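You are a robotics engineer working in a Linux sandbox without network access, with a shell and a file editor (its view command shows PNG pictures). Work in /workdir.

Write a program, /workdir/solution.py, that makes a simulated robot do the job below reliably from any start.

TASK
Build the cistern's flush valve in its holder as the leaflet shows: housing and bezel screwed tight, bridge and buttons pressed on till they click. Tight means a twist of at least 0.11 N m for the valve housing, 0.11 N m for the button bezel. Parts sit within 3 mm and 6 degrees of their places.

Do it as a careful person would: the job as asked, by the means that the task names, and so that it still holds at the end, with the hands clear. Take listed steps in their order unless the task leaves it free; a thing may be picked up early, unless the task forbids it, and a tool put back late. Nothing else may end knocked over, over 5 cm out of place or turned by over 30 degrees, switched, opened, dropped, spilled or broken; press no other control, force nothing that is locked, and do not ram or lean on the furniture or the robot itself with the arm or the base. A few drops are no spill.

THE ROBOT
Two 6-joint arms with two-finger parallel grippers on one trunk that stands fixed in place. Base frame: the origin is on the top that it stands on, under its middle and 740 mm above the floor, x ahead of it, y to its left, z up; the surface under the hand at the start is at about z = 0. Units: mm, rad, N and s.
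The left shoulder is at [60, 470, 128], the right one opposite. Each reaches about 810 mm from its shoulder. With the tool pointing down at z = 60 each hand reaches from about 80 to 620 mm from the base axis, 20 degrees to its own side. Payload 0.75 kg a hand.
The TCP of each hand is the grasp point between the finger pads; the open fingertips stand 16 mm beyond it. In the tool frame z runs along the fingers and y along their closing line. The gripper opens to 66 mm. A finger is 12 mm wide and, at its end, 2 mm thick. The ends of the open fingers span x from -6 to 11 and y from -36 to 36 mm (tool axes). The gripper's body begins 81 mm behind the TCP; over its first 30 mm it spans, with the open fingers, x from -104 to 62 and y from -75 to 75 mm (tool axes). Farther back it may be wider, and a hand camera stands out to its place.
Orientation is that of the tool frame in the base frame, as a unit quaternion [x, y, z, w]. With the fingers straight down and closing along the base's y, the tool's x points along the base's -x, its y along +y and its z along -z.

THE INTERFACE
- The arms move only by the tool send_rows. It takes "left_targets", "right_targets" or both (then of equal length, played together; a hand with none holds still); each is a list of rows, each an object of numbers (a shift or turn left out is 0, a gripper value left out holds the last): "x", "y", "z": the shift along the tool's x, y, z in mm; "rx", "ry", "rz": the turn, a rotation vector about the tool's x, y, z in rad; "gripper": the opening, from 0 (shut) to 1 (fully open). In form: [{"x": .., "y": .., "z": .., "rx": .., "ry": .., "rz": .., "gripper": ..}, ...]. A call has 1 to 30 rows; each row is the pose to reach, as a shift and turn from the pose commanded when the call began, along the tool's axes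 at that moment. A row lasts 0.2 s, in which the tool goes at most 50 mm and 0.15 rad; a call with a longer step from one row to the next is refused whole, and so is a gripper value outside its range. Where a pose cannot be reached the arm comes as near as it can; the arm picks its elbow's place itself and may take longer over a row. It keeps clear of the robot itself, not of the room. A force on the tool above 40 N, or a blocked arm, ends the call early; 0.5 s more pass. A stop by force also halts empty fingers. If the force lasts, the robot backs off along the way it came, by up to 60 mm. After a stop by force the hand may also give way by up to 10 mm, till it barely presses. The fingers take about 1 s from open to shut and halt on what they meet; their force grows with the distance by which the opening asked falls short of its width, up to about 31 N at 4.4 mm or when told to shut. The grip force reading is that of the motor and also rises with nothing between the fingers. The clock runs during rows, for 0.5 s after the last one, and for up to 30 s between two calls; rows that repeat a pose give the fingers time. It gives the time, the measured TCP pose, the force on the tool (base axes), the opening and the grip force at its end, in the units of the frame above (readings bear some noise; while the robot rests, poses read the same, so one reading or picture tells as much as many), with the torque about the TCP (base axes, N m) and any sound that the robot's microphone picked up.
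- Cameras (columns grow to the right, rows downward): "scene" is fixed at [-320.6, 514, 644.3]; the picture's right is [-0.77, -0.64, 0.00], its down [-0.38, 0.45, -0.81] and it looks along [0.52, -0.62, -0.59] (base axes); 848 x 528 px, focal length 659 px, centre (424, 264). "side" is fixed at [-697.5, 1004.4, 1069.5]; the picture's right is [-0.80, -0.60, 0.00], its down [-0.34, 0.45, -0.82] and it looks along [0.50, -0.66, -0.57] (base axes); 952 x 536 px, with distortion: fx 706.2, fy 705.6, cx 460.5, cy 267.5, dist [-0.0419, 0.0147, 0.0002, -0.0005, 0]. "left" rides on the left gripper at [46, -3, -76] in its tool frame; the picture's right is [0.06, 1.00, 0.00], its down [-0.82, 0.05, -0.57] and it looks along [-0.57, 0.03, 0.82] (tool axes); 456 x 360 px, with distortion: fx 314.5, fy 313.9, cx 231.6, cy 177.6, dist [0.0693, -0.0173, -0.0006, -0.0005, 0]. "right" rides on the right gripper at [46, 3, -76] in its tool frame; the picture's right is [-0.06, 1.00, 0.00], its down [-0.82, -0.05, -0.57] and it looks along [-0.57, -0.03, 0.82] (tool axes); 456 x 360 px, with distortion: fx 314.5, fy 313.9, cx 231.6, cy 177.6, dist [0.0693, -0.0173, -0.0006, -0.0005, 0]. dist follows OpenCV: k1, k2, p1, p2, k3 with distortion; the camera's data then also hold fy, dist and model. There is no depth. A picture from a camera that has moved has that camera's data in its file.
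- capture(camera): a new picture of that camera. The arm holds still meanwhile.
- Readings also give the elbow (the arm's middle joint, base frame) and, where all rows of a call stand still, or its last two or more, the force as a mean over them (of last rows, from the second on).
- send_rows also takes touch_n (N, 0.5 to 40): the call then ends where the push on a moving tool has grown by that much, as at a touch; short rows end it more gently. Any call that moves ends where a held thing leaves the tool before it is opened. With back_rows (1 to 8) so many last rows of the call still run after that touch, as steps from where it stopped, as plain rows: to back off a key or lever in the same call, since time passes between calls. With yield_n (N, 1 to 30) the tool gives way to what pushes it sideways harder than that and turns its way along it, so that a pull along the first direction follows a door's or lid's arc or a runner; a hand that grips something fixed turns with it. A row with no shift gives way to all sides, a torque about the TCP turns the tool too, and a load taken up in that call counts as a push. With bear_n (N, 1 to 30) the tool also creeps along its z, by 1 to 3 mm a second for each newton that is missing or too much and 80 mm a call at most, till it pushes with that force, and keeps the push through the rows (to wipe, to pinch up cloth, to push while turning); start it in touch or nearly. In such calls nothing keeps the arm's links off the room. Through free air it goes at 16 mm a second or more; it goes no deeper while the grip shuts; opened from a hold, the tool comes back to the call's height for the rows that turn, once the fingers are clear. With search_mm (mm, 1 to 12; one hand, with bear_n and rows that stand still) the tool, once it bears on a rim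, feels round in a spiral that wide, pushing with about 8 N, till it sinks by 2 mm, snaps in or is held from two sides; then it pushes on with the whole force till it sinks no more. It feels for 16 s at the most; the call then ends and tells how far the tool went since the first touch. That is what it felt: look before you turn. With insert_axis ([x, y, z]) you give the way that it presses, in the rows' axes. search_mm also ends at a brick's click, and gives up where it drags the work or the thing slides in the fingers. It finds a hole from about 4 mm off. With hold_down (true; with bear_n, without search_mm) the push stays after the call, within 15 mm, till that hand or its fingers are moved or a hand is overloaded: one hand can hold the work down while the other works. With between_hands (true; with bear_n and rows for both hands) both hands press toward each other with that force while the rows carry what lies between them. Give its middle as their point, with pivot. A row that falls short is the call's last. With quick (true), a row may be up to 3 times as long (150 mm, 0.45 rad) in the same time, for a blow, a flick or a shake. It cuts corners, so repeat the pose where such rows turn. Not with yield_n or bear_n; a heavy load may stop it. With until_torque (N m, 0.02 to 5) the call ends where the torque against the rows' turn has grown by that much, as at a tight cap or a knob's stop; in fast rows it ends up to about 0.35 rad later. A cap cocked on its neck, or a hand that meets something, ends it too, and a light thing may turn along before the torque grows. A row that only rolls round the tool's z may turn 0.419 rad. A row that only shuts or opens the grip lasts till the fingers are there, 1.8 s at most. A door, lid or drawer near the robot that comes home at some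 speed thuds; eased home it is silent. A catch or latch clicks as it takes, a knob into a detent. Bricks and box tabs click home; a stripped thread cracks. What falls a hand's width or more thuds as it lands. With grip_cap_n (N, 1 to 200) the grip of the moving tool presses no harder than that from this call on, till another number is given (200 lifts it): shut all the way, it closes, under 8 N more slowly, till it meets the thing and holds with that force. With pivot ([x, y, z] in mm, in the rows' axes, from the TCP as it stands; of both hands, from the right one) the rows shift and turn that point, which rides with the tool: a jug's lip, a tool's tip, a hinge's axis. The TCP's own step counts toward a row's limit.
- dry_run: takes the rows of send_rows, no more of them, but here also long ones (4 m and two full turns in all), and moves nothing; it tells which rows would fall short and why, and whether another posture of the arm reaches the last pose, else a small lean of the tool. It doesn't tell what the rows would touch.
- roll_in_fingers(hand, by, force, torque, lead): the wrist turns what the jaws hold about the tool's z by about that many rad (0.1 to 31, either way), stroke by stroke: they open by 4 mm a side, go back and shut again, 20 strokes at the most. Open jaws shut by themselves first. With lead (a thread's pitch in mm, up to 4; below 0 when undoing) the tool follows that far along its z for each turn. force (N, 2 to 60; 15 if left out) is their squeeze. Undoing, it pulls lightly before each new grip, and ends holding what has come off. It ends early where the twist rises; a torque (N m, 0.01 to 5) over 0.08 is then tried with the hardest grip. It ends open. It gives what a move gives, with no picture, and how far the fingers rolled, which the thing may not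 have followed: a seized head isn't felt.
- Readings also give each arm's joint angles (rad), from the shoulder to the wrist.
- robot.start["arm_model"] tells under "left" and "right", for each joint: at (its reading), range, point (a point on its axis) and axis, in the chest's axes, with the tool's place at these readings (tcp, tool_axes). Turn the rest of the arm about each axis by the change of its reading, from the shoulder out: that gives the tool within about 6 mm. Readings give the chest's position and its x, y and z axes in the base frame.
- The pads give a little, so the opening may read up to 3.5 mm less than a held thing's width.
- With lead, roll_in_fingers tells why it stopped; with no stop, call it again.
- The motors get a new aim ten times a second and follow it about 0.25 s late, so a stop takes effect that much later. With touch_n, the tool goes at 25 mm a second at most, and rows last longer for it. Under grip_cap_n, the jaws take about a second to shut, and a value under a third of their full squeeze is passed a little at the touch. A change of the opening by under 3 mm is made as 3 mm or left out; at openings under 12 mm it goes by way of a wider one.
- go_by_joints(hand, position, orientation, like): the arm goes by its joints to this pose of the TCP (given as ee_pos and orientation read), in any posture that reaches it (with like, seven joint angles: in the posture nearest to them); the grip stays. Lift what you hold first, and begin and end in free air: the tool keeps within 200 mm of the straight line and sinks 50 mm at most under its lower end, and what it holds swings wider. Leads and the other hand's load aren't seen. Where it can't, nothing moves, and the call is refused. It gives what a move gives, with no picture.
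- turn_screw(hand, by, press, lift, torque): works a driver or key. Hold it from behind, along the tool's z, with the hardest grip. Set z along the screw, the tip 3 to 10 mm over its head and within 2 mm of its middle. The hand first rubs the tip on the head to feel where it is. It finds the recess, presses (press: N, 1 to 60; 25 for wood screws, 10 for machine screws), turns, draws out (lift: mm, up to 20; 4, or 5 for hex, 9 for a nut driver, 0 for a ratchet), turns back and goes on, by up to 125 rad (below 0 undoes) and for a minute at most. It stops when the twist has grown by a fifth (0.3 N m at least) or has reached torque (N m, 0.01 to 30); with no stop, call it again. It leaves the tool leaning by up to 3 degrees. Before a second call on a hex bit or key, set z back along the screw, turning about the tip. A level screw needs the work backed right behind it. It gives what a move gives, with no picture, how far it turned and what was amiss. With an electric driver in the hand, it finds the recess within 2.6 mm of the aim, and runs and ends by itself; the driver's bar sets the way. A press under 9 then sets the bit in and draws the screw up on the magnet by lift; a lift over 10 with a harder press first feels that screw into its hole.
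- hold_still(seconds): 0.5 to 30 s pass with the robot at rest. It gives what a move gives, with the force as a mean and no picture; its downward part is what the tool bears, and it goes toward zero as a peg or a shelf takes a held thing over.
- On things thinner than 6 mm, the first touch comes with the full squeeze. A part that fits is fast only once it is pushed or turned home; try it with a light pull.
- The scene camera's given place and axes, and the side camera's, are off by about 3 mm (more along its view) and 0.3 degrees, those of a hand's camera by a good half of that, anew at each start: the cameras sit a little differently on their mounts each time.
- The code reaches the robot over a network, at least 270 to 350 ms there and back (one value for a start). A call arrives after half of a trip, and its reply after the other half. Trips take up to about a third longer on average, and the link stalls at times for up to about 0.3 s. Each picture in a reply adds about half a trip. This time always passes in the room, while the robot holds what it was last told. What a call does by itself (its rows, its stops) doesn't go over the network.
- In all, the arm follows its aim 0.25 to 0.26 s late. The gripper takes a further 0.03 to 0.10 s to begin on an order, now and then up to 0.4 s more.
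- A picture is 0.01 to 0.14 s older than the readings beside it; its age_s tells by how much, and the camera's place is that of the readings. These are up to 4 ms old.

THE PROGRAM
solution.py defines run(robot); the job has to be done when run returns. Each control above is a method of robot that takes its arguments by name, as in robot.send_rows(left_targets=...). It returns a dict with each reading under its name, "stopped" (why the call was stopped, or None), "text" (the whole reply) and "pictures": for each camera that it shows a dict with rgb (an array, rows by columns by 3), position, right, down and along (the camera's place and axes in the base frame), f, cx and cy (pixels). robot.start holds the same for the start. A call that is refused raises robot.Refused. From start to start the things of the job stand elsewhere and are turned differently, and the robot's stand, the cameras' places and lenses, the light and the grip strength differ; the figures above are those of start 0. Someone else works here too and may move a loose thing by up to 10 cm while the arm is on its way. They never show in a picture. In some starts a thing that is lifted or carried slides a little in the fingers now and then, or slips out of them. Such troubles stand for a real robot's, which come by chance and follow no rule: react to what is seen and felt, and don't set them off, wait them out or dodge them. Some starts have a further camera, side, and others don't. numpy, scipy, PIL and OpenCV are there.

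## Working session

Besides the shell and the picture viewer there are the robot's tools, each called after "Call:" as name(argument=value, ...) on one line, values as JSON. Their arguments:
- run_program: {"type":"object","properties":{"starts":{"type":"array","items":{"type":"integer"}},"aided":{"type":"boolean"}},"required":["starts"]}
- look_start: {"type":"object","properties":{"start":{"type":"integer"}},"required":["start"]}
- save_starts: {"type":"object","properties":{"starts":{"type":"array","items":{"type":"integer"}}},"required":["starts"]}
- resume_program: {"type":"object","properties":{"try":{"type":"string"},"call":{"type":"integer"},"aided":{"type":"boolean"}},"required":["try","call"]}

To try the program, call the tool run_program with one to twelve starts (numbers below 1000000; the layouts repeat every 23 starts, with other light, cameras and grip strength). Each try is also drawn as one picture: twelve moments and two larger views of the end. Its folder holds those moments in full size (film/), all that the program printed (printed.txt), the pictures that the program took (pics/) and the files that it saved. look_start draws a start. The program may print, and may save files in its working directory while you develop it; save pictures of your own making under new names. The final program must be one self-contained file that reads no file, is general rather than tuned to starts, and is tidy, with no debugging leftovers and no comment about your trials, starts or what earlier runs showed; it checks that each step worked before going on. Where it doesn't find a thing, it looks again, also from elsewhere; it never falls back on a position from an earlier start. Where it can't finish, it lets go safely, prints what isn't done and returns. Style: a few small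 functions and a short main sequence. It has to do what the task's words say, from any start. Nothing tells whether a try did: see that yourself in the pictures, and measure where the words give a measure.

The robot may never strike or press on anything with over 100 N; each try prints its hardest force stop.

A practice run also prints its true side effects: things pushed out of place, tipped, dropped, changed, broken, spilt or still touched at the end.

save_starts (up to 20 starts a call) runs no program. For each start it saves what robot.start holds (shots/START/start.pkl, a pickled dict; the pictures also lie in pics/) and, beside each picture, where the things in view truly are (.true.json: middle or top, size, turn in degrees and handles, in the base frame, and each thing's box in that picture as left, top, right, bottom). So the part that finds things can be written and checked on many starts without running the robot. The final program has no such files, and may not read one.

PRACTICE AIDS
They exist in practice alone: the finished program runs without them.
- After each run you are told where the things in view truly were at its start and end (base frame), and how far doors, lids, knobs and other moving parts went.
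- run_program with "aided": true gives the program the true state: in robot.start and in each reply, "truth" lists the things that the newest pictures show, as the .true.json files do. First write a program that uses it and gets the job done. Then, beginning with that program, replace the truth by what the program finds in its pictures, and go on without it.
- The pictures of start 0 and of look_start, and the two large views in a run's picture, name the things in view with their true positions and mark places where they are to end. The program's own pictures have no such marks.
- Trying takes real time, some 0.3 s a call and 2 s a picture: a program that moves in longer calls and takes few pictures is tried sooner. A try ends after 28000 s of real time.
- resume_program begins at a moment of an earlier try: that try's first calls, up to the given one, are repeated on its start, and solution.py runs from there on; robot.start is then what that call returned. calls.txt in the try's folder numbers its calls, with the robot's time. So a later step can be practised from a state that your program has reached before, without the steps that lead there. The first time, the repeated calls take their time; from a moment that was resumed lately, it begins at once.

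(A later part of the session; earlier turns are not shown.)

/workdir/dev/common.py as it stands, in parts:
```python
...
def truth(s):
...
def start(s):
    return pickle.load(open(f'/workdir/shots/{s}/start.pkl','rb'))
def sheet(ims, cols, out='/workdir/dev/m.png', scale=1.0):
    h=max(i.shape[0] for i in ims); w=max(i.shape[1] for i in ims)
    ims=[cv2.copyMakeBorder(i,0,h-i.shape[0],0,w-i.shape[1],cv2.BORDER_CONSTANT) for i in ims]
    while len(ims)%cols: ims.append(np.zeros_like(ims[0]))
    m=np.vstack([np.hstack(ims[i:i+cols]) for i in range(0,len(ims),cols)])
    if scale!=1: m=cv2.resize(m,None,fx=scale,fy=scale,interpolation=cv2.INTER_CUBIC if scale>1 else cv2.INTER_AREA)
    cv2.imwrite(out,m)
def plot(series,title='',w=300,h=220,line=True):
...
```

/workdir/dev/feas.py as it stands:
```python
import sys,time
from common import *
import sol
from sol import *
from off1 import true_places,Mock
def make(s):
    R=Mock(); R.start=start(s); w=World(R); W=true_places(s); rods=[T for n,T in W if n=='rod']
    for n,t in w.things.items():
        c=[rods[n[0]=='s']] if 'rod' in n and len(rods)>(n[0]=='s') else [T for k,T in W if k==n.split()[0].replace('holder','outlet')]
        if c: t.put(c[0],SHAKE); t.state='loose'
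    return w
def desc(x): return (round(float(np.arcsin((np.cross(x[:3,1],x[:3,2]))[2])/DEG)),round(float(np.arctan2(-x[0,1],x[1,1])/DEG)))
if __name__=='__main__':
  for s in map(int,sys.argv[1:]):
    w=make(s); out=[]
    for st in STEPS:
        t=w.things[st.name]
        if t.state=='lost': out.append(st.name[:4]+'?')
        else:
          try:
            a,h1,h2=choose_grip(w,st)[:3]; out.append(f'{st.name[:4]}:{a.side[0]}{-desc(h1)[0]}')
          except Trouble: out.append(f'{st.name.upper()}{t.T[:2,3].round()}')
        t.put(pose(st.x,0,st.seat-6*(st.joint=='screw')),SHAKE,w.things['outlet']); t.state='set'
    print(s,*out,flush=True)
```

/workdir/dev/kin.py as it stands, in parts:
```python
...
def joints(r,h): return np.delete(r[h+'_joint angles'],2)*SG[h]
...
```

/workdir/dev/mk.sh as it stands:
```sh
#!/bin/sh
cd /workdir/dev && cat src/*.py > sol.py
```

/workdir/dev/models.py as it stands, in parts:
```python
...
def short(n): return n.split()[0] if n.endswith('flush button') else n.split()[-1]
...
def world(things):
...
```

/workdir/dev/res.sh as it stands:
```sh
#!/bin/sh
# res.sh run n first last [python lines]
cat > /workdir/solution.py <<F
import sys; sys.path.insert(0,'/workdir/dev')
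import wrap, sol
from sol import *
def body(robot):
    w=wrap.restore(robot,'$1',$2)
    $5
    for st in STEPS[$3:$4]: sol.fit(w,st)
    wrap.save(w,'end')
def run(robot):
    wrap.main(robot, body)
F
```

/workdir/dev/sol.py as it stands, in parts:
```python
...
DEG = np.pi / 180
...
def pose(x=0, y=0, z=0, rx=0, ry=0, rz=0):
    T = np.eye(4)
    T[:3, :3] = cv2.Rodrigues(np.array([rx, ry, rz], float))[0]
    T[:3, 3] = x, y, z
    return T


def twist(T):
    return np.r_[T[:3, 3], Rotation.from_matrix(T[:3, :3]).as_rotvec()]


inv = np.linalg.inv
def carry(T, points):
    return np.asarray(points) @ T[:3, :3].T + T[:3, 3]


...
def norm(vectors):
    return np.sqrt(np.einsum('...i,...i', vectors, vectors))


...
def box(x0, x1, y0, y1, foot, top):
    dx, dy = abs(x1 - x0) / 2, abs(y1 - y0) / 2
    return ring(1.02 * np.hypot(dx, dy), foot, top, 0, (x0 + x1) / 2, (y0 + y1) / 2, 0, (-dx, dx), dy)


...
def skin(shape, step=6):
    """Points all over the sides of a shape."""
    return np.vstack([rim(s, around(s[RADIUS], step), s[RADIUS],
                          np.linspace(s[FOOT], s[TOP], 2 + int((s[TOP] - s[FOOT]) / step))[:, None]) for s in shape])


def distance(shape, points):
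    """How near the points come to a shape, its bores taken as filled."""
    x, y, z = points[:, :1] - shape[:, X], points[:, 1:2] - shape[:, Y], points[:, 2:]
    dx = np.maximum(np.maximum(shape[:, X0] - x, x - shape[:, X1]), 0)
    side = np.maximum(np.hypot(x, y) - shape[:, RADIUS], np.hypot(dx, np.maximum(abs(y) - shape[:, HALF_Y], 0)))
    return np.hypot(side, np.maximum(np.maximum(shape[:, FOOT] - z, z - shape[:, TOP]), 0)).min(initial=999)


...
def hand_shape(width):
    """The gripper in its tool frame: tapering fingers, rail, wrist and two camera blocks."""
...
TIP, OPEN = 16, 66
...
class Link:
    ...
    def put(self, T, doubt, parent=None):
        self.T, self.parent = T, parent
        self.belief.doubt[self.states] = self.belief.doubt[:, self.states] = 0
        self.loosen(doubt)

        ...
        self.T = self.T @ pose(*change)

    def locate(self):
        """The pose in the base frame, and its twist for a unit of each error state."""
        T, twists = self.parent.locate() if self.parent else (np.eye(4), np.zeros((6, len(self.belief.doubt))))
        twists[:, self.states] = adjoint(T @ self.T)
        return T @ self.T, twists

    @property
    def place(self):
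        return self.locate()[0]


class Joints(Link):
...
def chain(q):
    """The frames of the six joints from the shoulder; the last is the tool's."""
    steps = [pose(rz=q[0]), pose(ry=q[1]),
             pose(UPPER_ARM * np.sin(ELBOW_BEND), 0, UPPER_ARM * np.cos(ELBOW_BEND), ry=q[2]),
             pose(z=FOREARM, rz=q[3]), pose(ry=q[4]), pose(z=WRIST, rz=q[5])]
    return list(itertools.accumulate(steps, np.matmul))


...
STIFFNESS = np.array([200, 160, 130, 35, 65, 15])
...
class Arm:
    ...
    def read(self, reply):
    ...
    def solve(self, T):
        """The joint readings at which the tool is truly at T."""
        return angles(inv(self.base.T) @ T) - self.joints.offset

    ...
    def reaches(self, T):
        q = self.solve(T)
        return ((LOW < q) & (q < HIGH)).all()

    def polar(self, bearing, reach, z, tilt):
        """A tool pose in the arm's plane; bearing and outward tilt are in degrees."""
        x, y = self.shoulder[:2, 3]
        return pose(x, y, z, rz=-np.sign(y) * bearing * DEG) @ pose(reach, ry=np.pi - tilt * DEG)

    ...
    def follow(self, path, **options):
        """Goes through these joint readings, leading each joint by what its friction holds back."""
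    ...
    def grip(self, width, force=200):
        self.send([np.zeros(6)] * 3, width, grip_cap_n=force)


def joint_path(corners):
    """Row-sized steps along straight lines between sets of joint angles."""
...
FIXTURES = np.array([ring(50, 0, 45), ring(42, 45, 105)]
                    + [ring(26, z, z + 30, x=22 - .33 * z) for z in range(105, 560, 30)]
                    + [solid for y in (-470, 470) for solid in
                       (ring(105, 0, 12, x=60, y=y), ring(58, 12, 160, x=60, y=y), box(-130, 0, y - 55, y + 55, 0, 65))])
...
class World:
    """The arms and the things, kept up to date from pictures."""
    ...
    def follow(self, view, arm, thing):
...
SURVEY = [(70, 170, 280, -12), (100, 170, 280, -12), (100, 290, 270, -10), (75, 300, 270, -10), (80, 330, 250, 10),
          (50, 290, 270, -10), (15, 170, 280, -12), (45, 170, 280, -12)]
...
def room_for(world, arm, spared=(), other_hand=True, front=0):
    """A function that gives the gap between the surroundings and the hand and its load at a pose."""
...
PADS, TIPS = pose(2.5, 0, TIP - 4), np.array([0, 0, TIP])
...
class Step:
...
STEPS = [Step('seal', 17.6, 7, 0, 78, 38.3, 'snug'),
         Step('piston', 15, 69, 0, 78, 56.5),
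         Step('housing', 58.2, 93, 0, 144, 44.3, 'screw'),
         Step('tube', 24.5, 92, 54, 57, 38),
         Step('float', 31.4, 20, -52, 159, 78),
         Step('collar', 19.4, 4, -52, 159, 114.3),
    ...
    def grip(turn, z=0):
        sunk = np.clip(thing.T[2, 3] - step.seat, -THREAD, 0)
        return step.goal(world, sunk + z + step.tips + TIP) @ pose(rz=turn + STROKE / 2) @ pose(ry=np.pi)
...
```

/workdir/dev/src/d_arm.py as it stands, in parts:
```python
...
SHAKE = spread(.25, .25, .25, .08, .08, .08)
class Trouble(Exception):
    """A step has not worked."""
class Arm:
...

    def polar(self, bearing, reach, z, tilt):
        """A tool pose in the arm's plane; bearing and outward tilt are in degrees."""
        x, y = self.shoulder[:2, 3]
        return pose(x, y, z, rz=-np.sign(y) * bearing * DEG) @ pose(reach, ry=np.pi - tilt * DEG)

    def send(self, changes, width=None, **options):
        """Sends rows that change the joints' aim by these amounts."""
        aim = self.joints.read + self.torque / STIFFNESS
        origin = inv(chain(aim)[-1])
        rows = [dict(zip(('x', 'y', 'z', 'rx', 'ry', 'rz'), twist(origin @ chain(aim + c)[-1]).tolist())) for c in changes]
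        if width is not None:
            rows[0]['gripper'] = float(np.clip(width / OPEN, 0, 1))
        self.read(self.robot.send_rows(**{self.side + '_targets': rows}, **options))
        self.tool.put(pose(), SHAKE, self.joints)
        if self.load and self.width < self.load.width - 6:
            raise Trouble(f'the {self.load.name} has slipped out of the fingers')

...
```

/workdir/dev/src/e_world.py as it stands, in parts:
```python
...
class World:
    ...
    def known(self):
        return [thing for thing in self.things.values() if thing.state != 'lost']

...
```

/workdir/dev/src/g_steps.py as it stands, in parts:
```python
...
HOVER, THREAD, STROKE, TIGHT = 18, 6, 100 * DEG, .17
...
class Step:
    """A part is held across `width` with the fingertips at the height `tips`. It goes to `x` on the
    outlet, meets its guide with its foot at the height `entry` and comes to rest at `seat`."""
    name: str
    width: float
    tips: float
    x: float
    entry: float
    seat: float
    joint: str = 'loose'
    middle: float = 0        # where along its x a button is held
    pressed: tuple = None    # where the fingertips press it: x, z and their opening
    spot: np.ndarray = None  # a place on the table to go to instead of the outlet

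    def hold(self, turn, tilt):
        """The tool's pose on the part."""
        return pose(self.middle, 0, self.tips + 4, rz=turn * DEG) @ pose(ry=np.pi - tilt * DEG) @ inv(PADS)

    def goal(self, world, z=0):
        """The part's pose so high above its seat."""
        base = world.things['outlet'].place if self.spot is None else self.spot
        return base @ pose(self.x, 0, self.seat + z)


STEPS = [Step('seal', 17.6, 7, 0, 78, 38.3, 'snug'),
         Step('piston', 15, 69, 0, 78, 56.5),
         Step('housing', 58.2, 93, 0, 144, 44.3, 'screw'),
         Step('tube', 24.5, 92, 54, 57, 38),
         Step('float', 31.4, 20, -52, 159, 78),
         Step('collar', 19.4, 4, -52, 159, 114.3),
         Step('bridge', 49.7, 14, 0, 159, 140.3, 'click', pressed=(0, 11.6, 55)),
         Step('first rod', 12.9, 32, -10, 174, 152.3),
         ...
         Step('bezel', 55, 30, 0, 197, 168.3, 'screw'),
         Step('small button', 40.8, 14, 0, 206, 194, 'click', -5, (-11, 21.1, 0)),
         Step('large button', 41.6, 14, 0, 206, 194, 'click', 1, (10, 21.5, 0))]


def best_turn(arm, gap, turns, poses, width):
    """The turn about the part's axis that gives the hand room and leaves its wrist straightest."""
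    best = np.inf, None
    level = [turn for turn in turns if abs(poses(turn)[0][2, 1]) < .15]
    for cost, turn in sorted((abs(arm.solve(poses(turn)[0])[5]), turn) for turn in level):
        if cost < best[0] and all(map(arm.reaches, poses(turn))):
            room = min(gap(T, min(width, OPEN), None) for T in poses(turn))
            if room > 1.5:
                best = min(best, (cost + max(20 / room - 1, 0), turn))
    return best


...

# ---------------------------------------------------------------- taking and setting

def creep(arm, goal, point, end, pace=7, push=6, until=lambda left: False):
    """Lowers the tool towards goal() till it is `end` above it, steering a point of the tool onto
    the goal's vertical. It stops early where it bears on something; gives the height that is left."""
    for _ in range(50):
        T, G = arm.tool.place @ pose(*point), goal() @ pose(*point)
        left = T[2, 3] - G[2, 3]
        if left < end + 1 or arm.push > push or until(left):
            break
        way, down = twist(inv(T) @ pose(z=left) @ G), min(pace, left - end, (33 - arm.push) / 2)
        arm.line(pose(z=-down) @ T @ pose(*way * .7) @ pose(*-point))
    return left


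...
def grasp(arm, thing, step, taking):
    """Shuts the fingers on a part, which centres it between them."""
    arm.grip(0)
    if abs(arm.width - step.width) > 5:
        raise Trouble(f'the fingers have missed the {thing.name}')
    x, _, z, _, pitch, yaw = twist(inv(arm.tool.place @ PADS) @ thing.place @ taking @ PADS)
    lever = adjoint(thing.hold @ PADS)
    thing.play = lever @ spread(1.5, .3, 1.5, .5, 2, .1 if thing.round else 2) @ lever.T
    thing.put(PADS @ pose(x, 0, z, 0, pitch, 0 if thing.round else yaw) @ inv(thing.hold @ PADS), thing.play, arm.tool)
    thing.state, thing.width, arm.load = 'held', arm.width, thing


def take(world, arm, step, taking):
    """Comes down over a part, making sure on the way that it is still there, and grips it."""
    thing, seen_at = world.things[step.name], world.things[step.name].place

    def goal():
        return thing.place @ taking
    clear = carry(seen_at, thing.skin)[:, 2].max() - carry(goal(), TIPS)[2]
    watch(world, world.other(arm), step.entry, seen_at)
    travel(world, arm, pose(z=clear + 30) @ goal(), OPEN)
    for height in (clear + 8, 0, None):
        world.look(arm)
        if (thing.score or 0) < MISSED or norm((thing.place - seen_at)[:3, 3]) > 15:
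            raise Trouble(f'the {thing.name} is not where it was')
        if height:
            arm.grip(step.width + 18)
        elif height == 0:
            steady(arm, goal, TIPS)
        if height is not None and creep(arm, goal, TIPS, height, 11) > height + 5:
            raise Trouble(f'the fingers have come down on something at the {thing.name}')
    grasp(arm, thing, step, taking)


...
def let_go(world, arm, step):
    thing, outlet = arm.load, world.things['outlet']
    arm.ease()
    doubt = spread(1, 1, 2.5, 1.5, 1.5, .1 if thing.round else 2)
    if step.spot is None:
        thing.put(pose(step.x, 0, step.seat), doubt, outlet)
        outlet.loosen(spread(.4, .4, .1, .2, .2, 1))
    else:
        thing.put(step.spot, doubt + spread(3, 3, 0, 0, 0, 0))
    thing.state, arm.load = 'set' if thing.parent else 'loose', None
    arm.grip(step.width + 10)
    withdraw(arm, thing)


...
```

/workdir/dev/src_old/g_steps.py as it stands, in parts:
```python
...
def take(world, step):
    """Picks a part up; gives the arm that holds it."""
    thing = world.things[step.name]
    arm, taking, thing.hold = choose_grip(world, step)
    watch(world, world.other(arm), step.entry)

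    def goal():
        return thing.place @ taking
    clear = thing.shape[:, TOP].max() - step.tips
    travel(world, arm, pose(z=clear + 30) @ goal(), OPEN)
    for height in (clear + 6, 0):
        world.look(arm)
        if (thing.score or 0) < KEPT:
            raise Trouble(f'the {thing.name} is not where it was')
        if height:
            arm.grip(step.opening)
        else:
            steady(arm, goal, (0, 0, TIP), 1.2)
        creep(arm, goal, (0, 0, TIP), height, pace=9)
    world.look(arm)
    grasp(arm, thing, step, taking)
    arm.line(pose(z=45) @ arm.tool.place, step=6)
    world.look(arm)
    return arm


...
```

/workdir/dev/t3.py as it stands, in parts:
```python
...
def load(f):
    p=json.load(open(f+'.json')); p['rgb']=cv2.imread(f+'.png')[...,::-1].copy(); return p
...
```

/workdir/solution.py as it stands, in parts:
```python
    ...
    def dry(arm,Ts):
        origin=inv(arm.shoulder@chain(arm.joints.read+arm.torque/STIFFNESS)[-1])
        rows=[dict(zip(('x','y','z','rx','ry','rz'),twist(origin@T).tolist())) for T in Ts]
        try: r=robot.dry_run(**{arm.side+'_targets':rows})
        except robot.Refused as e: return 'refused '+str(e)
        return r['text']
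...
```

```bash
cd /workdir/dev; export OMP_NUM_THREADS=1; cat > guard.py <<'F'
import re,collections
from common import *
from sol import *
o=pickle.load(open('../runs/021_start0/dry.pkl','rb'))
print(collections.Counter((k,re.sub(r'; short.*','',re.sub(r'.*fall short: ','',t))) for k,s,T,t in o))
o+= [(0,'right',T,r['text']) for *_,T,r in pickle.load(open('../runs/020_start0/dry.pkl','rb'))]
H=hand_shape(66)
ims=[]
for kind in (0,1):
  D=[(s,T,'body' in t) for k,s,T,t in o if k==kind and ('body' in t or 'every' in t)]
  y=np.array([d[2] for d in D]); print(kind,len(D),y.sum())
  for name,shape in (('all',H),('noblock',H[:-1]),('nocam',H[:-2]),('rail35',np.vstack([H[:-2],box(-35,35,-76,76,-112,-75)]))):
    P=skin(shape,8); W=[carry(T,P) for s,T,_ in D]
    def report(tag,g):
        g=np.array(g); need=np.sort(g[y])[-1]; print('  ',name,tag,'max blocked',np.sort(g[y])[-4:].round(),'free lost',(g[~y]<need).sum())
    if kind==0:
        for z0 in (0,30,60,90): report(z0,[norm(w-[60,470 if d[0]=='left' else -470,z0]).min() for w,d in zip(W,D)])
    report('fix',[distance(FIXTURES,w) for w in W])
    if name=='nocam':
        F=np.vstack([w-([60,470 if d[0]=='left' else -470,0] if kind==0 else 0) for w,d in zip(W,D) if not d[2]]); F=F[norm(F[:,:2])<140][::5]
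        ims.append(plot([(np.r_[0,norm(F[:,:2])],np.r_[0,F[:,2]])],'free',500,500,False))
sheet(ims,2)
F
python guard.py
```

```text
Counter({(1, 'every row is in reach'): 394, (0, 'every row is in reach'): 281, (0, "row 3 (row 3: the arm would meet the robot's body"): 154, (1, "row 3 (row 3: the arm would meet the robot's body"): 49, (1, 'row 2, 3 (row 2: joint 6 at its end (1 is at the shoulder)'): 49, (0, "row 2, 3 (row 2: the arm would meet the robot's body"): 43, (0, 'row 2, 3 (row 2: joint 6 at its end (1 is at the shoulder)'): 22, (1, 'row 2 (row 2: the arm is stretched'): 5, (1, 'row 2, 3 (row 2: the arm is stretched'): 2, (1, 'row 2 (row 2: joint 2 at its end (1 is at the shoulder)'): 1})
0 830 393
   all 0 max blocked [129. 130. 131. 133.] free lost 113
   all 30 max blocked [117. 117. 117. 119.] free lost 79
   all 60 max blocked [108. 110. 111. 112.] free lost 93
   all 90 max blocked [107. 107. 109. 111.] free lost 153
   all fix max blocked [34. 36. 36. 37.] free lost 170
   noblock 0 max blocked [129. 130. 131. 133.] free lost 103
   noblock 30 max blocked [117. 117. 117. 119.] free lost 65
   noblock 60 max blocked [109. 110. 111. 112.] free lost 72
   noblock 90 max blocked [107. 108. 109. 111.] free lost 120
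   noblock fix max blocked [36. 36. 37. 40.] free lost 182
   nocam 0 max blocked [129. 130. 131. 133.] free lost 101
   nocam 30 max blocked [117. 117. 117. 119.] free lost 61
   nocam 60 max blocked [109. 111. 112. 112.] free lost 66
   nocam 90 max blocked [109. 109. 111. 111.] free lost 100
   nocam fix max blocked [36. 36. 37. 40.] free lost 178
   rail35 0 max blocked [129. 130. 131. 133.] free lost 103
   rail35 30 max blocked [117. 117. 117. 119.] free lost 69
   rail35 60 max blocked [109. 110. 111. 111.] free lost 78
   rail35 90 max blocked [107. 107. 109. 109.] free lost 115
   rail35 fix max blocked [36. 36. 37. 40.] free lost 194
1 443 49
   all fix max blocked [ 0.  0. 10. 14.] free lost 70
   noblock fix max blocked [39. 43. 54. 54.] free lost 197
   nocam fix max blocked [39. 43. 54. 54.] free lost 192
   rail35 fix max blocked [39. 43. 54. 54.] free lost 201
```

View /workdir/dev/m.png

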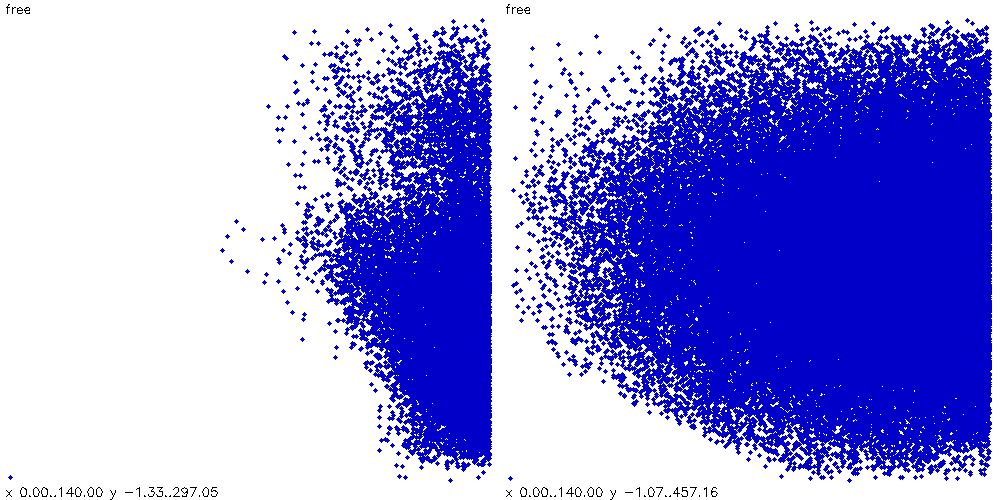

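```bash
cd /workdir/dev; export OMP_NUM_THREADS=1; cat > guard2.py <<'F'
from common import *
from sol import *
from scipy.optimize import minimize
o=pickle.load(open('../runs/021_start0/dry.pkl','rb'))
o+= [(0,'right',T,r['text']) for *_,T,r in pickle.load(open('../runs/020_start0/dry.pkl','rb'))]
D=[(inv(T)@pose(60,470 if s=='left' else -470),'body' in t) for k,s,T,t in o if k==0 and ('body' in t or 'every' in t)]
A=np.array([d[0] for d in D]); y=np.array([d[1] for d in D])
def g(p):
    z0,R,x0,x1,hy,zf,zz,Rf=p; c=(A@[0,0,z0,1])[:,:3]
    return np.minimum(norm(c-np.clip(c,[x0,-hy,-112],[x1,hy,zf]))-R, norm(c-[0,0,zz])-Rf)
for p0 in ([40,110,-30,30,76,-75,0,110],[60,100,-35,35,80,-60,-20,110]):
    r=minimize(lambda p:np.logaddexp(0,g(p)*(2*y-1)/2).sum(),p0,method='Powell'); G=g(r.x)
    print(r.x.round(),r.fun,np.sort(G[y])[-5:].round(),np.sort(G[~y])[:5].round())
for s in range(23):
    t=truth(s); d=sorted((round(float(np.hypot(v['centre'][0]-60,abs(v['centre'][1])-470))),n) for n,v in t.items()); print(s,d[:2])
F
python guard2.py
```

```text
[ 43. 117. -19.  21.  58. -40.  33. 126.] 62.94032390069379 [2. 2. 4. 5. 6.] [-14.  -5.  -5.  -3.  -3.]
[ 44. 122. -15.  16.  51. -34. -30. 107.] 83.59617889996237 [ 4.  5.  7. 11. 11.] [-13.  -8.  -6.  -5.  -3.]
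0 [(132, 'small flush button'), (208, 'valve housing')]
1 [(157, 'button bezel'), (170, 'stop collar')]
2 [(123, 'small flush button'), (159, 'stop collar')]
3 [(152, 'button bezel'), (189, 'stop collar')]
4 [(158, 'small flush button'), (172, 'valve housing')]
5 [(124, 'stop collar'), (170, 'small flush button')]
6 [(153, 'stop collar'), (169, 'button bezel')]
7 [(152, 'small flush button'), (155, 'valve housing')]
8 [(199, 'float'), (201, 'small flush button')]
9 [(143, 'small flush button'), (178, 'button bezel')]
10 [(164, 'stop collar'), (213, 'button bezel')]
11 [(147, 'small flush button'), (178, 'large flush button')]
12 [(145, 'small flush button'), (180, 'valve housing')]
13 [(137, 'small flush button'), (156, 'valve housing')]
14 [(162, 'small flush button'), (196, 'button bezel')]
15 [(127, 'small flush button'), (186, 'large flush button')]
16 [(157, 'small flush button'), (165, 'button bezel')]
17 [(139, 'small flush button'), (194, 'float')]
18 [(166, 'large flush button'), (167, 'small flush button')]
19 [(123, 'stop collar'), (144, 'small flush button')]
20 [(157, 'small flush button'), (160, 'stop collar')]
21 [(141, 'stop collar'), (156, 'valve housing')]
22 [(144, 'valve housing'), (148, 'stop collar')]
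```

```bash
cd /workdir; cat > solution.py <<'F'
import sys; sys.path.insert(0,'/workdir/dev')
import sol, pickle, time
from sol import *
def run(robot):
    w=World(robot); out=[]; rng=np.random.default_rng(0)
    for arm in w.arms:
        back = arm.polar(abs(arm.joints.read[0]) / DEG, 170, 290, 0)
        arm.follow(joint_path([arm.joints.read, arm.solve(back), arm.solve(arm.polar(*SURVEY[-1]))]), width=OPEN)
    def dry(arm,Ts):
        origin=inv(arm.shoulder@chain(arm.joints.read+arm.torque/STIFFNESS)[-1])
        rows=[dict(zip(('x','y','z','rx','ry','rz'),twist(origin@T).tolist())) for T in Ts]
        try: r=robot.dry_run(**{arm.side+'_targets':rows})
        except robot.Refused as e: return 'refused '+str(e)
        return r['text']
    f=open('t.txt','w')
    for bearing,z,width,tilts in ((45,10,66,(0,-10,-20,-30,-40)),(45,10,36,(-20,-30)),(90,10,36,(-20,-30)),(10,10,36,(-30,)),(45,97,66,(0,-12,-24))):
      arm.grip(width)
      for tilt in tilts:
        line=[]
        for turn in (0,15,30,45,60,90,135,160):
            lo,hi=90,218
            for _ in range(6):
                r=(lo+hi)/2; T=arm.polar(bearing,r,z,0)@pose(rz=turn*DEG)@pose(ry=-tilt*DEG)@inv(PADS)
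                t=dry(arm,[arm.polar(45,250,200,0)@pose(rz=turn*DEG/2),arm.polar(bearing,200,150,0)@pose(rz=turn*DEG),pose(z=60)@T,T]); out.append((0,arm.side,T,t))
                if 'body' in t: lo=r
                else: hi=r
            line.append(int(hi))
        print(bearing,z,width,tilt,line,file=f,flush=True)
    pickle.dump(out,open('dry.pkl','wb'))
F
```

```text
(no output)
```

Call:
run_program(starts=[0], aided=true)

```text
start 0: the program ran to its end; ended at 214 s after 631 calls; force stops 0; side effects: none; picture: runs/022_start0/film.png
truly, at the start (base frame, mm): rubber seal middle [89.0, 183.0, 9.0], turned -86.0 degrees; valve piston middle [-16.0, 140.0, 44.0], turned -103.0 degrees; overflow tube middle [170.0, -242.0, 63.0], turned -90.0 degrees; float middle [198.0, 109.0, 18.0], turned -89.0 degrees; stop collar middle [167.0, 282.0, 7.0], turned -62.0 degrees; push rod middle [170.0, -152.0, 30.0], turned -90.0 degrees; push rod middle [170.0, -192.0, 30.0], turned -90.0 degrees; valve housing middle [76.0, 263.0, 55.0], turned -92.0 degrees; valve bridge middle [71.0, -193.0, 17.0], turned -82.0 degrees; button bezel middle [244.0, -350.0, 22.0], turned -86.0 degrees; large flush button middle [-43.0, -236.0, 11.0], turned -56.0 degrees; small flush button middle [162.0, -386.0, 11.0], turned -129.0 degrees; leaflet middle [452.0, 127.0, 133.0], turned -74.0 degrees; valve outlet middle [130.0, -6.0, 81.0], turned -90.0 degrees
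truly, at the end (base frame, mm): rubber seal middle [89.0, 183.0, 9.0], turned -86.0 degrees; valve piston middle [-16.0, 140.0, 44.0], turned -103.0 degrees; overflow tube middle [170.0, -242.0, 63.0], turned -90.0 degrees; float middle [198.0, 109.0, 18.0], turned -89.0 degrees; stop collar middle [167.0, 282.0, 7.0], turned -62.0 degrees; push rod middle [170.0, -152.0, 30.0], turned -90.0 degrees; push rod middle [170.0, -192.0, 30.0], turned -90.0 degrees; valve housing middle [76.0, 263.0, 55.0], turned -92.0 degrees; valve bridge middle [71.0, -193.0, 17.0], turned -82.0 degrees; button bezel middle [244.0, -350.0, 22.0], turned -86.0 degrees; large flush button middle [-43.0, -236.0, 11.0], turned -56.0 degrees; small flush button middle [162.0, -386.0, 11.0], turned -129.0 degrees; leaflet middle [452.0, 127.0, 133.0], turned -74.0 degrees; valve outlet middle [130.0, -6.0, 81.0], turned -90.0 degrees
```

```bash
cd /workdir; cat runs/022*/t.txt
```

```text
45 10 66 0 [132, 146, 160, 172, 178, 174, 172, 148]
45 10 66 -10 [120, 132, 146, 162, 172, 174, 182, 180]
45 10 66 -20 [118, 128, 136, 152, 164, 174, 190, 218]
45 10 66 -30 [118, 128, 136, 144, 154, 174, 210, 218]
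45 10 66 -40 [118, 128, 136, 144, 148, 174, 218, 218]
45 10 36 -20 [120, 126, 132, 144, 152, 158, 180, 218]
45 10 36 -30 [122, 126, 130, 134, 144, 172, 208, 218]
90 10 36 -20 [118, 114, 122, 130, 138, 152, 194, 218]
90 10 36 -30 [118, 114, 120, 124, 130, 168, 208, 218]
10 10 36 -30 [120, 116, 122, 130, 140, 178, 208, 92]
45 97 66 0 [92, 92, 92, 92, 96, 100, 92, 92]
45 97 66 -12 [92, 92, 92, 92, 98, 104, 94, 98]
45 97 66 -24 [92, 92, 92, 92, 102, 104, 120, 112]
```

```bash
cd /workdir/dev; python - <<'F'
import re
p='src/d_arm.py'; s=open(p).read()
s=s.replace('''    def polar(self''','''    def leeway(self, T, width):
        """How far the hand at T keeps from the zone round its own base, where the robot halts it."""
        T = chain(self.solve(T))[-1]
        base = carry(inv(T), [0, 0, -85])
        body = norm(base - np.clip(base, [-20, -60, -112], [20, 60, -40])) - 117
        return min(body, norm(carry(T, [[2.5, side * width / 2, 12] for side in (-1, 1)]) - [0, 0, -113]).min() - 122)

    def polar(self''')
open(p,'w').write(s)
p='src/g_steps.py'; s=open(p).read()
a=s.index('    joint: str ='); b=s.index('    def hold(self')
s=s[:a]+'''    joint: str = 'loose'
    pressed: tuple = None                    # where the fingertips press it: x, z and their opening
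    middle: float = 0                        # where along its x it is held
    turns: tuple = tuple(range(0, 360, 15))  # how the hand may be turned on it, in degrees
    flat: tuple = None                       # the width and middle of a grip on a button's flat side
    skew: float = 0                          # how far the closing fingers turn it, in degrees
    spot: np.ndarray = None                  # a place on the table to go to instead of the outlet

'''+s[b:]
s=s.replace('''        return base @ pose(self.x, 0, self.seat + z)
''','''        return base @ pose(self.x, 0, self.seat + z)

    def stopovers(self, spots):
        """Moves of the part to these places on the table, with all the grips that will do for that."""
        grips = [{}] + [dict(width=self.flat[0], middle=self.flat[1], turns=(90, 270), skew=skew)
                        for skew in (0, 20, -20) if self.flat]
        return [dataclasses.replace(self, x=0, entry=0, seat=0, joint='loose', spot=spot, **grip)
                for grip in grips for spot in spots]
''')
s=s.replace("'click', pressed=(0, 11.6, 55))","'click', (0, 11.6, 55))")
s=s.replace("'click', -5, (-11, 21.1, 0))","'click', (-11, 21.1, 0), -5, (0, 180), (17.3, -12))").replace("'click', 1, (10, 21.5, 0))","'click', (10, 21.5, 0), 1, (0, 180), (23.4, 9))")
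a=s.index('def best_turn'); b=s.index('# ---------------------------------------------------------------- taking and setting')
s=s[:a]+'''def best_turn(arm, gap, turns, poses, width, need):
    """The turn about the part's axis that gives the hand room and leaves its wrist straightest, and its cost."""
    best, width = (np.inf, None), min(width, OPEN)
    level = [turn for turn in turns if abs(poses(turn)[0][2, 1]) < .15]
    for cost, turn in sorted((abs(arm.solve(poses(turn)[0])[5]), turn) for turn in level):
        if cost < best[0] and all(map(arm.reaches, poses(turn))) and (room := arm.leeway(poses(turn)[0], width) + 6) > need:
            room = min(room, *(gap(T, width, None) for T in poses(turn)))
            if room > need:
                best = min(best, (cost + max(20 / room - 1, 0), turn))
    return best


def choose_grip(world, step, start, need):
    """The arm, and the tool's pose on the part when taking it at `start` with this much room and when setting it."""
    thing, least, best = world.things[step.name], np.inf, None
    ends = step.goal(world), step.goal(world, step.entry - step.seat + HOVER)
    gap, upright = room_for(world, world.arms[0], [thing], False, start[0, 3]), start[2, 2] > .9
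    for tilt, arm in itertools.product(sorted(range(-36, 37, 4) if upright else range(-60, 61, 3), key=abs), world.arms):
        cost = abs(tilt) / 5 * upright + norm((start - arm.shoulder)[:2, 3]) / 150
        for turns in [] if cost > least else [step.turns] if thing.round else zip(step.turns):
            taking = best_turn(arm, gap, turns, lambda a: [pose(z=z) @ start @ step.hold(a + step.skew, tilt) for z in (0, 45)],
                               step.width + 18, need)
            if cost + taking[0] < least:
                setting = best_turn(arm, gap, turns, lambda a: [T @ step.hold(a, tilt) for T in ends], step.width + 8, 1.5)
                if cost + taking[0] + setting[0] < least:
                    least = cost + taking[0] + setting[0]
                    best = arm, step.hold(taking[1] + step.skew, tilt), step.hold(setting[1], tilt)
    return best


def free_spots(world, thing):
    """Places on the table for a part, near the holder and on the part's side of it."""
    outlet = world.things['outlet'].place
    taken = np.vstack([skin(FIXTURES)] + [carry(each.place, each.skin) for each in world.known() if each is not thing])
    spots = [xy for xy in itertools.product(range(-10, 240, 40), range(-320, 321, 40))
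             if norm(taken - [*xy, 0]).min() > 35 + norm(thing.skin[:, :2]).max()]
    spots.sort(key=lambda xy: norm(np.subtract(xy, [150, np.clip(thing.place[1, 3], -80, 80)])))
    return [pose(*xy, rz=twist(outlet)[5] + yaw * DEG) for xy in spots[:12] for yaw in (0, 60, -60)[:3 - 2 * thing.round]]


def plan(world, step):
    """The next move of a part and its grip: to its place, or to a spot from where a hand can take it there."""
    thing = world.things[step.name]
    moves = [step] * int(thing.place[2, 2] > .9) + step.stopovers(free_spots(world, thing))
    for need, move in itertools.product((9, 5, 1.5), moves):
        grip = choose_grip(world, move, thing.place, need)
        if grip and (move is step or choose_grip(world, step, move.spot, 14)):
            return move, grip
    raise Trouble(f'no hand can get at the {step.name}')


'''+s[b:]
s=s.replace('''    for _ in range(50):
        T, G = arm.tool.place @ pose(*point), goal() @ pose(*point)
        left = T[2, 3] - G[2, 3]
        if left < end + 1 or arm.push > push or until(left):
            break
        way, down = twist(inv(T) @ pose(z=left) @ G), min(pace, left - end, (33 - arm.push) / 2)
        arm.line(pose(z=-down) @ T @ pose(*way * .7) @ pose(*-point))
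''','''    halted = 0
    for _ in range(40):
        T, G = arm.tool.place @ pose(*point), goal() @ pose(*point)
        left = T[2, 3] - G[2, 3]
        if left < end + 1 or arm.push > push or until(left) or halted > 8:
            break
        way, down = twist(inv(T) @ pose(z=left) @ G), min(pace, left - end, (33 - arm.push) / 2)
        arm.line(pose(z=-down) @ T @ pose(*way * .7) @ pose(*-point))
        halted += 'out of reach' in arm.reply['text']
''')
open(p,'w').write(s)
p='feas.py'; s=open(p).read()
a=s.index("          try:"); b=s.index("        t.put(pose(st.x")
s=s[:a]+'''          try:
            t0=time.time(); mv,(a,h1,h2)=plan(w,st); txt=f'{st.name[:4]}:{a.side[0]}{-desc(h1)[0]}'
            lw=a.leeway(t.place@h1,mv.width+18)
            if lw<15: txt+=f'(lw{lw:.0f})'
            if mv is not st:
                txt+=f'>{mv.spot[:2,3]}w{mv.width}s{mv.skew}'; t.put(mv.spot,SHAKE); mv,(a,h1,h2)=plan(w,st); txt+=f'{a.side[0]}{-desc(h1)[0]}'+'!!'*(mv is not st)
            if time.time()-t0>3: txt+=f'[{time.time()-t0:.0f}s]'
            out.append(txt)
          except Trouble: out.append(f'{st.name.upper()}{t.T[:2,3].round()}')
'''+s[b:]
open(p,'w').write(s)
F
sh mk.sh; export OMP_NUM_THREADS=1; (python feas.py 0 2 4 6 8 10 12 14 16 18 20 22 > f1.txt 2>&1 & python feas.py 1 3 5 7 9 11 13 15 17 19 21 > f2.txt 2>&1; wait); cat f1.txt f2.txt | sort -n
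```

```text
0 seal:l-4 pist:l0 hous:l0 tube:r0 floa:l8 coll:l0 brid:r0 firs:r0 seco:r0 beze:r0 smal:r-8(lw-1)>[ 150. -160.]w40.8s0r0[15s] larg:r0
1 seal:l0 pist:l0 hous:l0 tube:r0 floa:l4 coll:l0 brid:r0 firs:r0 seco:r0 beze:r0 smal:r0 larg:r0
2 seal:l0[4s] pist:l0 hous:l0 tube:r0 floa:l4 coll:l0 brid:r0 firs:r0 seco:r0 beze:r0 SMALL BUTTON[  38. -357.] larg:r0
3 seal:r0 pist:r0 hous:r4 tube:l0 floa:r4 coll:r0 brid:l0 firs:l0 seco:l0 beze:l0 smal:l0 larg:l0
4 seal:l0 pist:l0 hous:l0 tube:r0 floa:l4 coll:l0 brid:r0 firs:r0 seco:r0 beze:r0 smal:r-24(lw5)>[ 150. -160.]w40.8s0r0[4s] larg:r0
5 seal:l0 pist:l0 hous:l0 tube:r0 floa:l4 coll:l-16(lw4) brid:r0 firs:r0 seco:r0 beze:r0 smal:r0(lw12) larg:r0
6 seal:r0 pist:r0 hous:r4 tube:l0 floa:r4 coll:r0 brid:l0 firs:l0 seco:l0 beze:l0 smal:l0 larg:l0
7 seal:l0 pist:l0 hous:l0 tube:r0 floa:l4 coll:l0 brid:r0 firs:r0 seco:r0 beze:r0 smal:r-8(lw5)>[ 150. -160.]w17.3s0r0[8s] larg:r0(lw6)
8 seal:l0 pist:l0 hous:l0 tube:r0 floa:l4 coll:l0 brid:r4 firs:r12 seco:r4 beze:r12 smal:r0>[110. -80.]w40.8s0l-4 larg:r0>[150. -80.]w41.6s0l0
9 seal:l0 pist:l0 hous:l0 tube:r0 floa:l4 coll:l0 brid:r0 firs:r0 seco:r0 beze:r0 smal:r-4(lw7)>[ 150. -160.]w40.8s0r0 larg:r0
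10 seal:r0 pist:r0 hous:r0 tube:l0 floa:r8 coll:r0 brid:r12 firs:r0 seco:r4 beze:l24 smal:l8>[150.  80.]w40.8s0r0 larg:l8>[150.  80.]w41.6s0r0
11 seal:l0 pist:l0 hous:l0 tube:r0 floa:l4 coll:l0 brid:r0 firs:r0 seco:r0 beze:r0 smal:r-4(lw10)>[ 150. -160.]w40.8s0r0 larg:r0
12 seal:l-36[5s] pist:l0 hous:l0 tube:r0 floa:l4 coll:l0 brid:r4 firs:r12 seco:r4 beze:r12 smal:r-4(lw9)>[ 150. -120.]w40.8s0l12 larg:r0>[150. -80.]w41.6s0l0
13 seal:l0 pist:l0 hous:l0 tube:r0 floa:l4 coll:l0 brid:r0 firs:r0 seco:r0 beze:r0 smal:r32(lw5)>[ 190. -160.]w17.3s20r0[7s] larg:r8
14 seal:l0 pist:l0 hous:l12 tube:r0 floa:l4 coll:l0 brid:r0 firs:r0 seco:r0 beze:r0 smal:r0 larg:r0
15 seal:l0 pist:l0 hous:l0 tube:r0 floa:l4 coll:l0 brid:r0 firs:r0 seco:r0 beze:r0 smal:r-24(lw-4)>[ 150. -160.]w17.3s-20r0[24s] larg:r0
16 seal:l0 pist:l0 hous:l0 tube:r0 floa:l4 coll:l0 brid:r0 firs:r0 seco:r0 beze:r0 smal:r-8(lw4)>[ 150. -160.]w40.8s0r0[7s] larg:r0
17 seal:l0 pist:l0 hous:l0 tube:r0 floa:l4 coll:l0 brid:r0 firs:r0 seco:r0 beze:r0 smal:r-12(lw4)>[ 150. -160.]w40.8s0r0 larg:r0
18 seal:l0 pist:l0 hous:l0 tube:r0 floa:l4 coll:l0 brid:r0 firs:r0 seco:r0 beze:r0 smal:r-8(lw4)>[ 150. -160.]w40.8s0r0[7s] larg:r0
19 seal:l0 pist:l0 hous:l0 tube:r0 floa:l4 coll:l-12(lw0)[11s] brid:r0 firs:r0 seco:r0 beze:r0 smal:r-16(lw6)>[ 150. -160.]w17.3s0r0[9s] larg:r0
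20 seal:l0 pist:l0 hous:l12 tube:r0 floa:l4 coll:l0 brid:r0 firs:r0 seco:r0 beze:r0 smal:r0(lw6) larg:r0
21 seal:l0 pist:l0 hous:l0 tube:r0 floa:l4 coll:l-4(lw11) brid:r4 firs:r12 seco:r4 beze:r12 smal:r4(lw5)>[110. -80.]w17.3s0l-4[7s] larg:r0>[150. -80.]w41.6s0l0
22 seal:l0 pist:l0 hous:l0 tube:r0 floa:l4 coll:l0(lw15) brid:r0 firs:r0 seco:r0 beze:r0 smal:r0(lw12) larg:r0
```

```bash
cd /workdir/dev; export OMP_NUM_THREADS=1; cat > f3.py <<'F'
from feas import *
for s,i in ((2,10),(15,10),(0,10),(12,0)):
    w=make(s); st=STEPS[i]; t=w.things[st.name]; arm=w.arms[int(t.place[1,3]<0)]
    for k in STEPS[:i]: w.things[k.name].state='lost'
    gap=room_for(w,arm,[t],False,t.place[0,3]); d=(t.place-arm.shoulder)[:2,3]
    print(s,t.place[:2,3],'yaw to radial',(twist(t.place)[5]-np.arctan2(d[1],d[0]))/DEG)
    for mv in st.stopovers([pose()]):
        rows=[(min(arm.leeway(T,mv.width+18)+6,gap(T,mv.width+18,None)),a,tilt,arm.leeway(T,mv.width+18),gap(T,mv.width+18,None)) for a in mv.turns for tilt in (range(-36,37,4) if i else (0,4,-4,8,-8)) for T in [t.place@mv.hold(a+mv.skew,tilt)] if arm.reaches(T)]
        print('  ',mv.width,mv.skew,np.round(sorted(rows)[-2:]).tolist())
F
python f3.py
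```

```text
2 [  37.6 -357.5] yaw to radial -229.2507688097707
   40.8 0 [[-17.0, 180.0, -32.0, -23.0, 4.0], [-17.0, 180.0, -36.0, -23.0, 3.0]]
   17.3 0 [[-5.0, 270.0, -36.0, -11.0, 4.0], [-5.0, 90.0, 36.0, -11.0, 4.0]]
   17.3 20 [[-23.0, 90.0, 36.0, -29.0, 0.0], [-21.0, 270.0, -36.0, -27.0, 0.0]]
   17.3 -20 [[1.0, 270.0, -28.0, -5.0, 7.0], [1.0, 270.0, -20.0, -5.0, 6.0]]
15 [  13.7 -362.5] yaw to radial -219.31167780957767
   40.8 0 [[-10.0, 180.0, -32.0, -16.0, 0.0], [-10.0, 0.0, 32.0, -16.0, 0.0]]
   17.3 0 [[-10.0, 90.0, 36.0, -16.0, 4.0], [-7.0, 270.0, -36.0, -13.0, 4.0]]
   17.3 20 [[-28.0, 90.0, 36.0, -34.0, 3.0], [-26.0, 270.0, -36.0, -32.0, 3.0]]
   17.3 -20 [[2.0, 90.0, 32.0, -4.0, 7.0], [2.0, 270.0, -36.0, -4.0, 8.0]]
0 [ 154.4 -395.3] yaw to radial -167.33121678539442
   40.8 0 [[7.0, 180.0, -20.0, 1.0, 10.0], [7.0, 180.0, -12.0, 1.0, 10.0]]
   17.3 0 [[-26.0, 270.0, 36.0, -32.0, 6.0], [-25.0, 90.0, -36.0, -31.0, -13.0]]
   17.3 20 [[-12.0, 270.0, 32.0, -18.0, 7.0], [-9.0, 270.0, 36.0, -15.0, 8.0]]
   17.3 -20 [[-28.0, 90.0, 36.0, -34.0, 6.0], [-27.0, 270.0, -36.0, -33.0, 6.0]]
12 [ 40. 101.] yaw to radial 25.102426682170677
   17.6 0 [[7.0, 105.0, 8.0, 199.0, 7.0], [7.0, 270.0, 0.0, 192.0, 7.0]]
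```

```bash
cd /workdir/dev; python - <<'F'
p='src/g_steps.py'; s=open(p).read()
s=s.replace('''    def hold(self''','''    @property
    def opening(self):
        return min(self.width + 18 + .3 * abs(self.skew), OPEN)

    def hold(self''')
s=s.replace("for skew in (0, 20, -20) if","for skew in (0, 18, -18, 35, -35) if")
s=s.replace('''        if cost < best[0] and all(map(arm.reaches, poses(turn))) and (room := arm.leeway(poses(turn)[0], width) + 6) > need:
            room = min(room, *(gap(T, width, None) for T in poses(turn)))
''','''        if cost < best[0] and all(map(arm.reaches, poses(turn))):
            room = 4.5 + arm.leeway(poses(turn)[0], width) / 2.5
            room = min(room, *(gap(T, width, None) for T in poses(turn))) if room > need else 0
''')
s=s.replace("(9, 5, 1.5), moves","(6, 4, 1.5), moves").replace("step.width + 18, need)","step.opening, need)").replace("arm.grip(step.width + 18)","arm.grip(step.opening)")
s=s.replace('''    for tilt, arm in itertools.product(sorted(range(-36, 37, 4) if upright else range(-60, 61, 3), key=abs), world.arms):
''','''    most = 24 if step.spot is None else 32 if upright else 60
    for tilt, arm in itertools.product(sorted(range(-most, most + 1, 4), key=abs), world.arms):
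''')
s=s.replace("    if abs(arm.width - step.width) > 5:","    if not -5 < arm.width - step.width < 4 + abs(step.skew) / 2:")
s=s.replace("'held', arm.width, thing","'held', step.width, thing")
s=s.replace("    arm.grip(step.width + 10)\n","    arm.grip(arm.width + 13)\n")
open(p,'w').write(s)
p='src/d_arm.py'; s=open(p).read()
s=s.replace("self.load.width - 6","self.load.width - 8")
open(p,'w').write(s)
F
sed -i 's/mv.width+18/mv.opening/' feas.py
cat > lg.sh <<'F'
#!/bin/sh
# compact log: drops fine moves in free air and trace lines of helpers
grep -v -E '> (creep|steady|travel|watch|plan|find|take|grasp|survey)| mv [0-9]+ . [0-9]+ (tip| F)' /workdir/runs/$1*/log.txt | sed -E 's/ +/ /g; s/ M \[[^]]* ([-0-9.]+)\]/ M\1/; s/\{.grip_cap_n.: 200\}//; s/send_rows \{.*as far as the arm can.: .row [0-9, ]*\(row [0-9]*://' | cut -c1-190
F
sh mk.sh; export OMP_NUM_THREADS=1; (python feas.py 0 2 12 > f1.txt 2>&1 & python feas.py 15 19 13 > f2.txt 2>&1; wait); cat f1.txt f2.txt | sort -n; sh res.sh 018_start0 634 10 12 "w.things['bezel'].T[2,3]=162.3"
```

```text
0 seal:l-4 pist:l0 hous:l0 tube:r0 floa:l8 coll:l0 brid:r0 firs:r0 seco:r0 beze:r0 smal:r-8(lw-1)>[ 150. -160.]w40.8s0r0[18s] larg:r0
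2 seal:l0[4s] pist:l0 hous:l0 tube:r0 floa:l4 coll:l0 brid:r0 firs:r0 seco:r0 beze:r0 smal:r-12(lw-1)>[ 150. -160.]w17.3s-35r0[23s] larg:r0
12 seal:l0 pist:l0 hous:l0 tube:r0 floa:l4 coll:l0 brid:r4 firs:r12 seco:r4 beze:r12 smal:r-4(lw9)>[ 150. -120.]w40.8s0l12 larg:r0>[150. -80.]w41.6s0l0
13 seal:l0 pist:l0 hous:l0 tube:r0 floa:l4 coll:l0 brid:r0 firs:r0 seco:r0 beze:r0 smal:r20(lw8)>[ 190. -160.]w17.3s35r0[12s] larg:r4
15 seal:l0 pist:l0 hous:l0 tube:r0 floa:l4 coll:l0 brid:r0 firs:r0 seco:r0 beze:r0 smal:r-12(lw-1)>[ 150. -160.]w17.3s-35r0[29s] larg:r0
19 seal:l0 pist:l0 hous:l0 tube:r0 floa:l4 coll:l-12(lw0)[9s] brid:r0 firs:r0 seco:r0 beze:r0 smal:r-16(lw6)>[ 150. -160.]w17.3s0r0[8s] larg:r0
```

Call:
resume_program(try="018_start0", call=634, aided=true)

```text
start 0: the program ran to its end; ended at 1111 s after 13 calls; force stops 0; side effects: none; picture: runs/023_start0/film.png
truly, at the start (base frame, mm): rubber seal middle [89.0, 183.0, 9.0], turned -86.0 degrees; valve piston middle [-16.0, 140.0, 44.0], turned -103.0 degrees; overflow tube middle [170.0, -242.0, 63.0], turned -90.0 degrees; float middle [198.0, 109.0, 18.0], turned -89.0 degrees; stop collar middle [167.0, 282.0, 7.0], turned -62.0 degrees; push rod middle [170.0, -152.0, 30.0], turned -90.0 degrees; push rod middle [170.0, -192.0, 30.0], turned -90.0 degrees; valve housing middle [76.0, 263.0, 55.0], turned -92.0 degrees; valve bridge middle [71.0, -193.0, 17.0], turned -82.0 degrees; button bezel middle [244.0, -350.0, 22.0], turned -86.0 degrees; large flush button middle [-43.0, -236.0, 11.0], turned -56.0 degrees; small flush button middle [162.0, -386.0, 11.0], turned -129.0 degrees; leaflet middle [452.0, 127.0, 133.0], turned -74.0 degrees; valve outlet middle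 [130.0, -6.0, 81.0], turned -90.0 degrees
truly, at the end (base frame, mm): rubber seal middle [131.0, -1.0, 47.0], turned -30.0 degrees; valve piston middle [131.0, -1.0, 100.0], turned -44.0 degrees; overflow tube middle [128.0, -54.0, 93.0], turned -62.0 degrees; float middle [134.0, 51.0, 96.0], turned -101.0 degrees; stop collar middle [134.0, 51.0, 121.0], turned -82.0 degrees; push rod middle [130.0, -11.0, 174.0], turned -81.0 degrees; valve housing middle [131.0, -1.0, 93.0], turned -86.0 degrees; valve bridge middle [131.0, -6.0, 157.0], turned -93.0 degrees; button bezel middle [131.0, -1.0, 184.0], turned -39.0 degrees; large flush button middle [-43.0, -236.0, 11.0], turned -56.0 degrees; small flush button middle [162.0, -386.0, 11.0], turned -129.0 degrees; valve outlet middle [130.0, -6.0, 81.0], turned -93.0 degrees; leaflet middle [452.0, 127.0, 133.0], turned -74.0 degrees
```

```bash
cd /workdir/dev; sh lg.sh 023 | head -120
```

```text
> fit small button #634 t=0
 chosen [ 190. -160. 0. 0. -0. -93.6] ['right', (16, 180), (16, 180)]
 ! 636  the arm would meet the robot's body; short by 10.0 mm and 0.0 rad)"} None
 look 637 r small button loose 0.57/1.0/1 [391.6 49.9 -1.4 0.2 0.4 -34.9] true[383 52] z[0 22] tilt 0 yaw -36 
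 ! 639  the arm would meet the robot's body; short by 4.0 mm and 0.0 rad)"} None
 ! 640  the arm would meet the robot's body; short by 4.0 mm and 0.0 rad)"} None
 ! 641  the arm would meet the robot's body; short by 4.0 mm and 0.0 rad)"} None
 ! 642  the arm would meet the robot's body; short by 4.0 mm and 0.0 rad)"} None
 ! 643  the arm would meet the robot's body; short by 4.0 mm and 0.0 rad)"} None
 ! 644  the arm would meet the robot's body; short by 4.0 mm and 0.0 rad)"} None
 ! 645  the arm would meet the robot's body; short by 4.0 mm and 0.0 rad)"} None
 ! 646  the arm would meet the robot's body; short by 5.0 mm and 0.017 rad)"} None
 ! 647  the arm would meet the robot's body; short by 5.0 mm and 0.0 rad)"} None
 TROUBLE in take the fingers have come down on something at the small button
 TROUBLE in fit the fingers have come down on something at the small button
Traceback (most recent call last):
 File "/workdir/dev/wrap.py", line 88, in main
 try: body(Spy(robot))
 ~~~~^^^^^^^^^^^^
 File "solution.py", line 7, in body
 for st in STEPS[10:12]: sol.fit(w,st)
 ~~~~~~~^^^^^^
 File "/workdir/dev/wrap.py", line 77, in h
 r=g(*a,**k)
 File "/workdir/dev/sol.py", line 1097, in fit
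 take(world, arm, move, taking)
 ~~~~^^^^^^^^^^^^^^^^^^^^^^^^^^
 File "/workdir/dev/wrap.py", line 77, in h
 r=g(*a,**k)
 File "/workdir/dev/sol.py", line 949, in take
 raise Trouble(f'the fingers have come down on something at the {thing.name}')
sol.Trouble: the fingers have come down on something at the small button
real time 33 cpu 18
```

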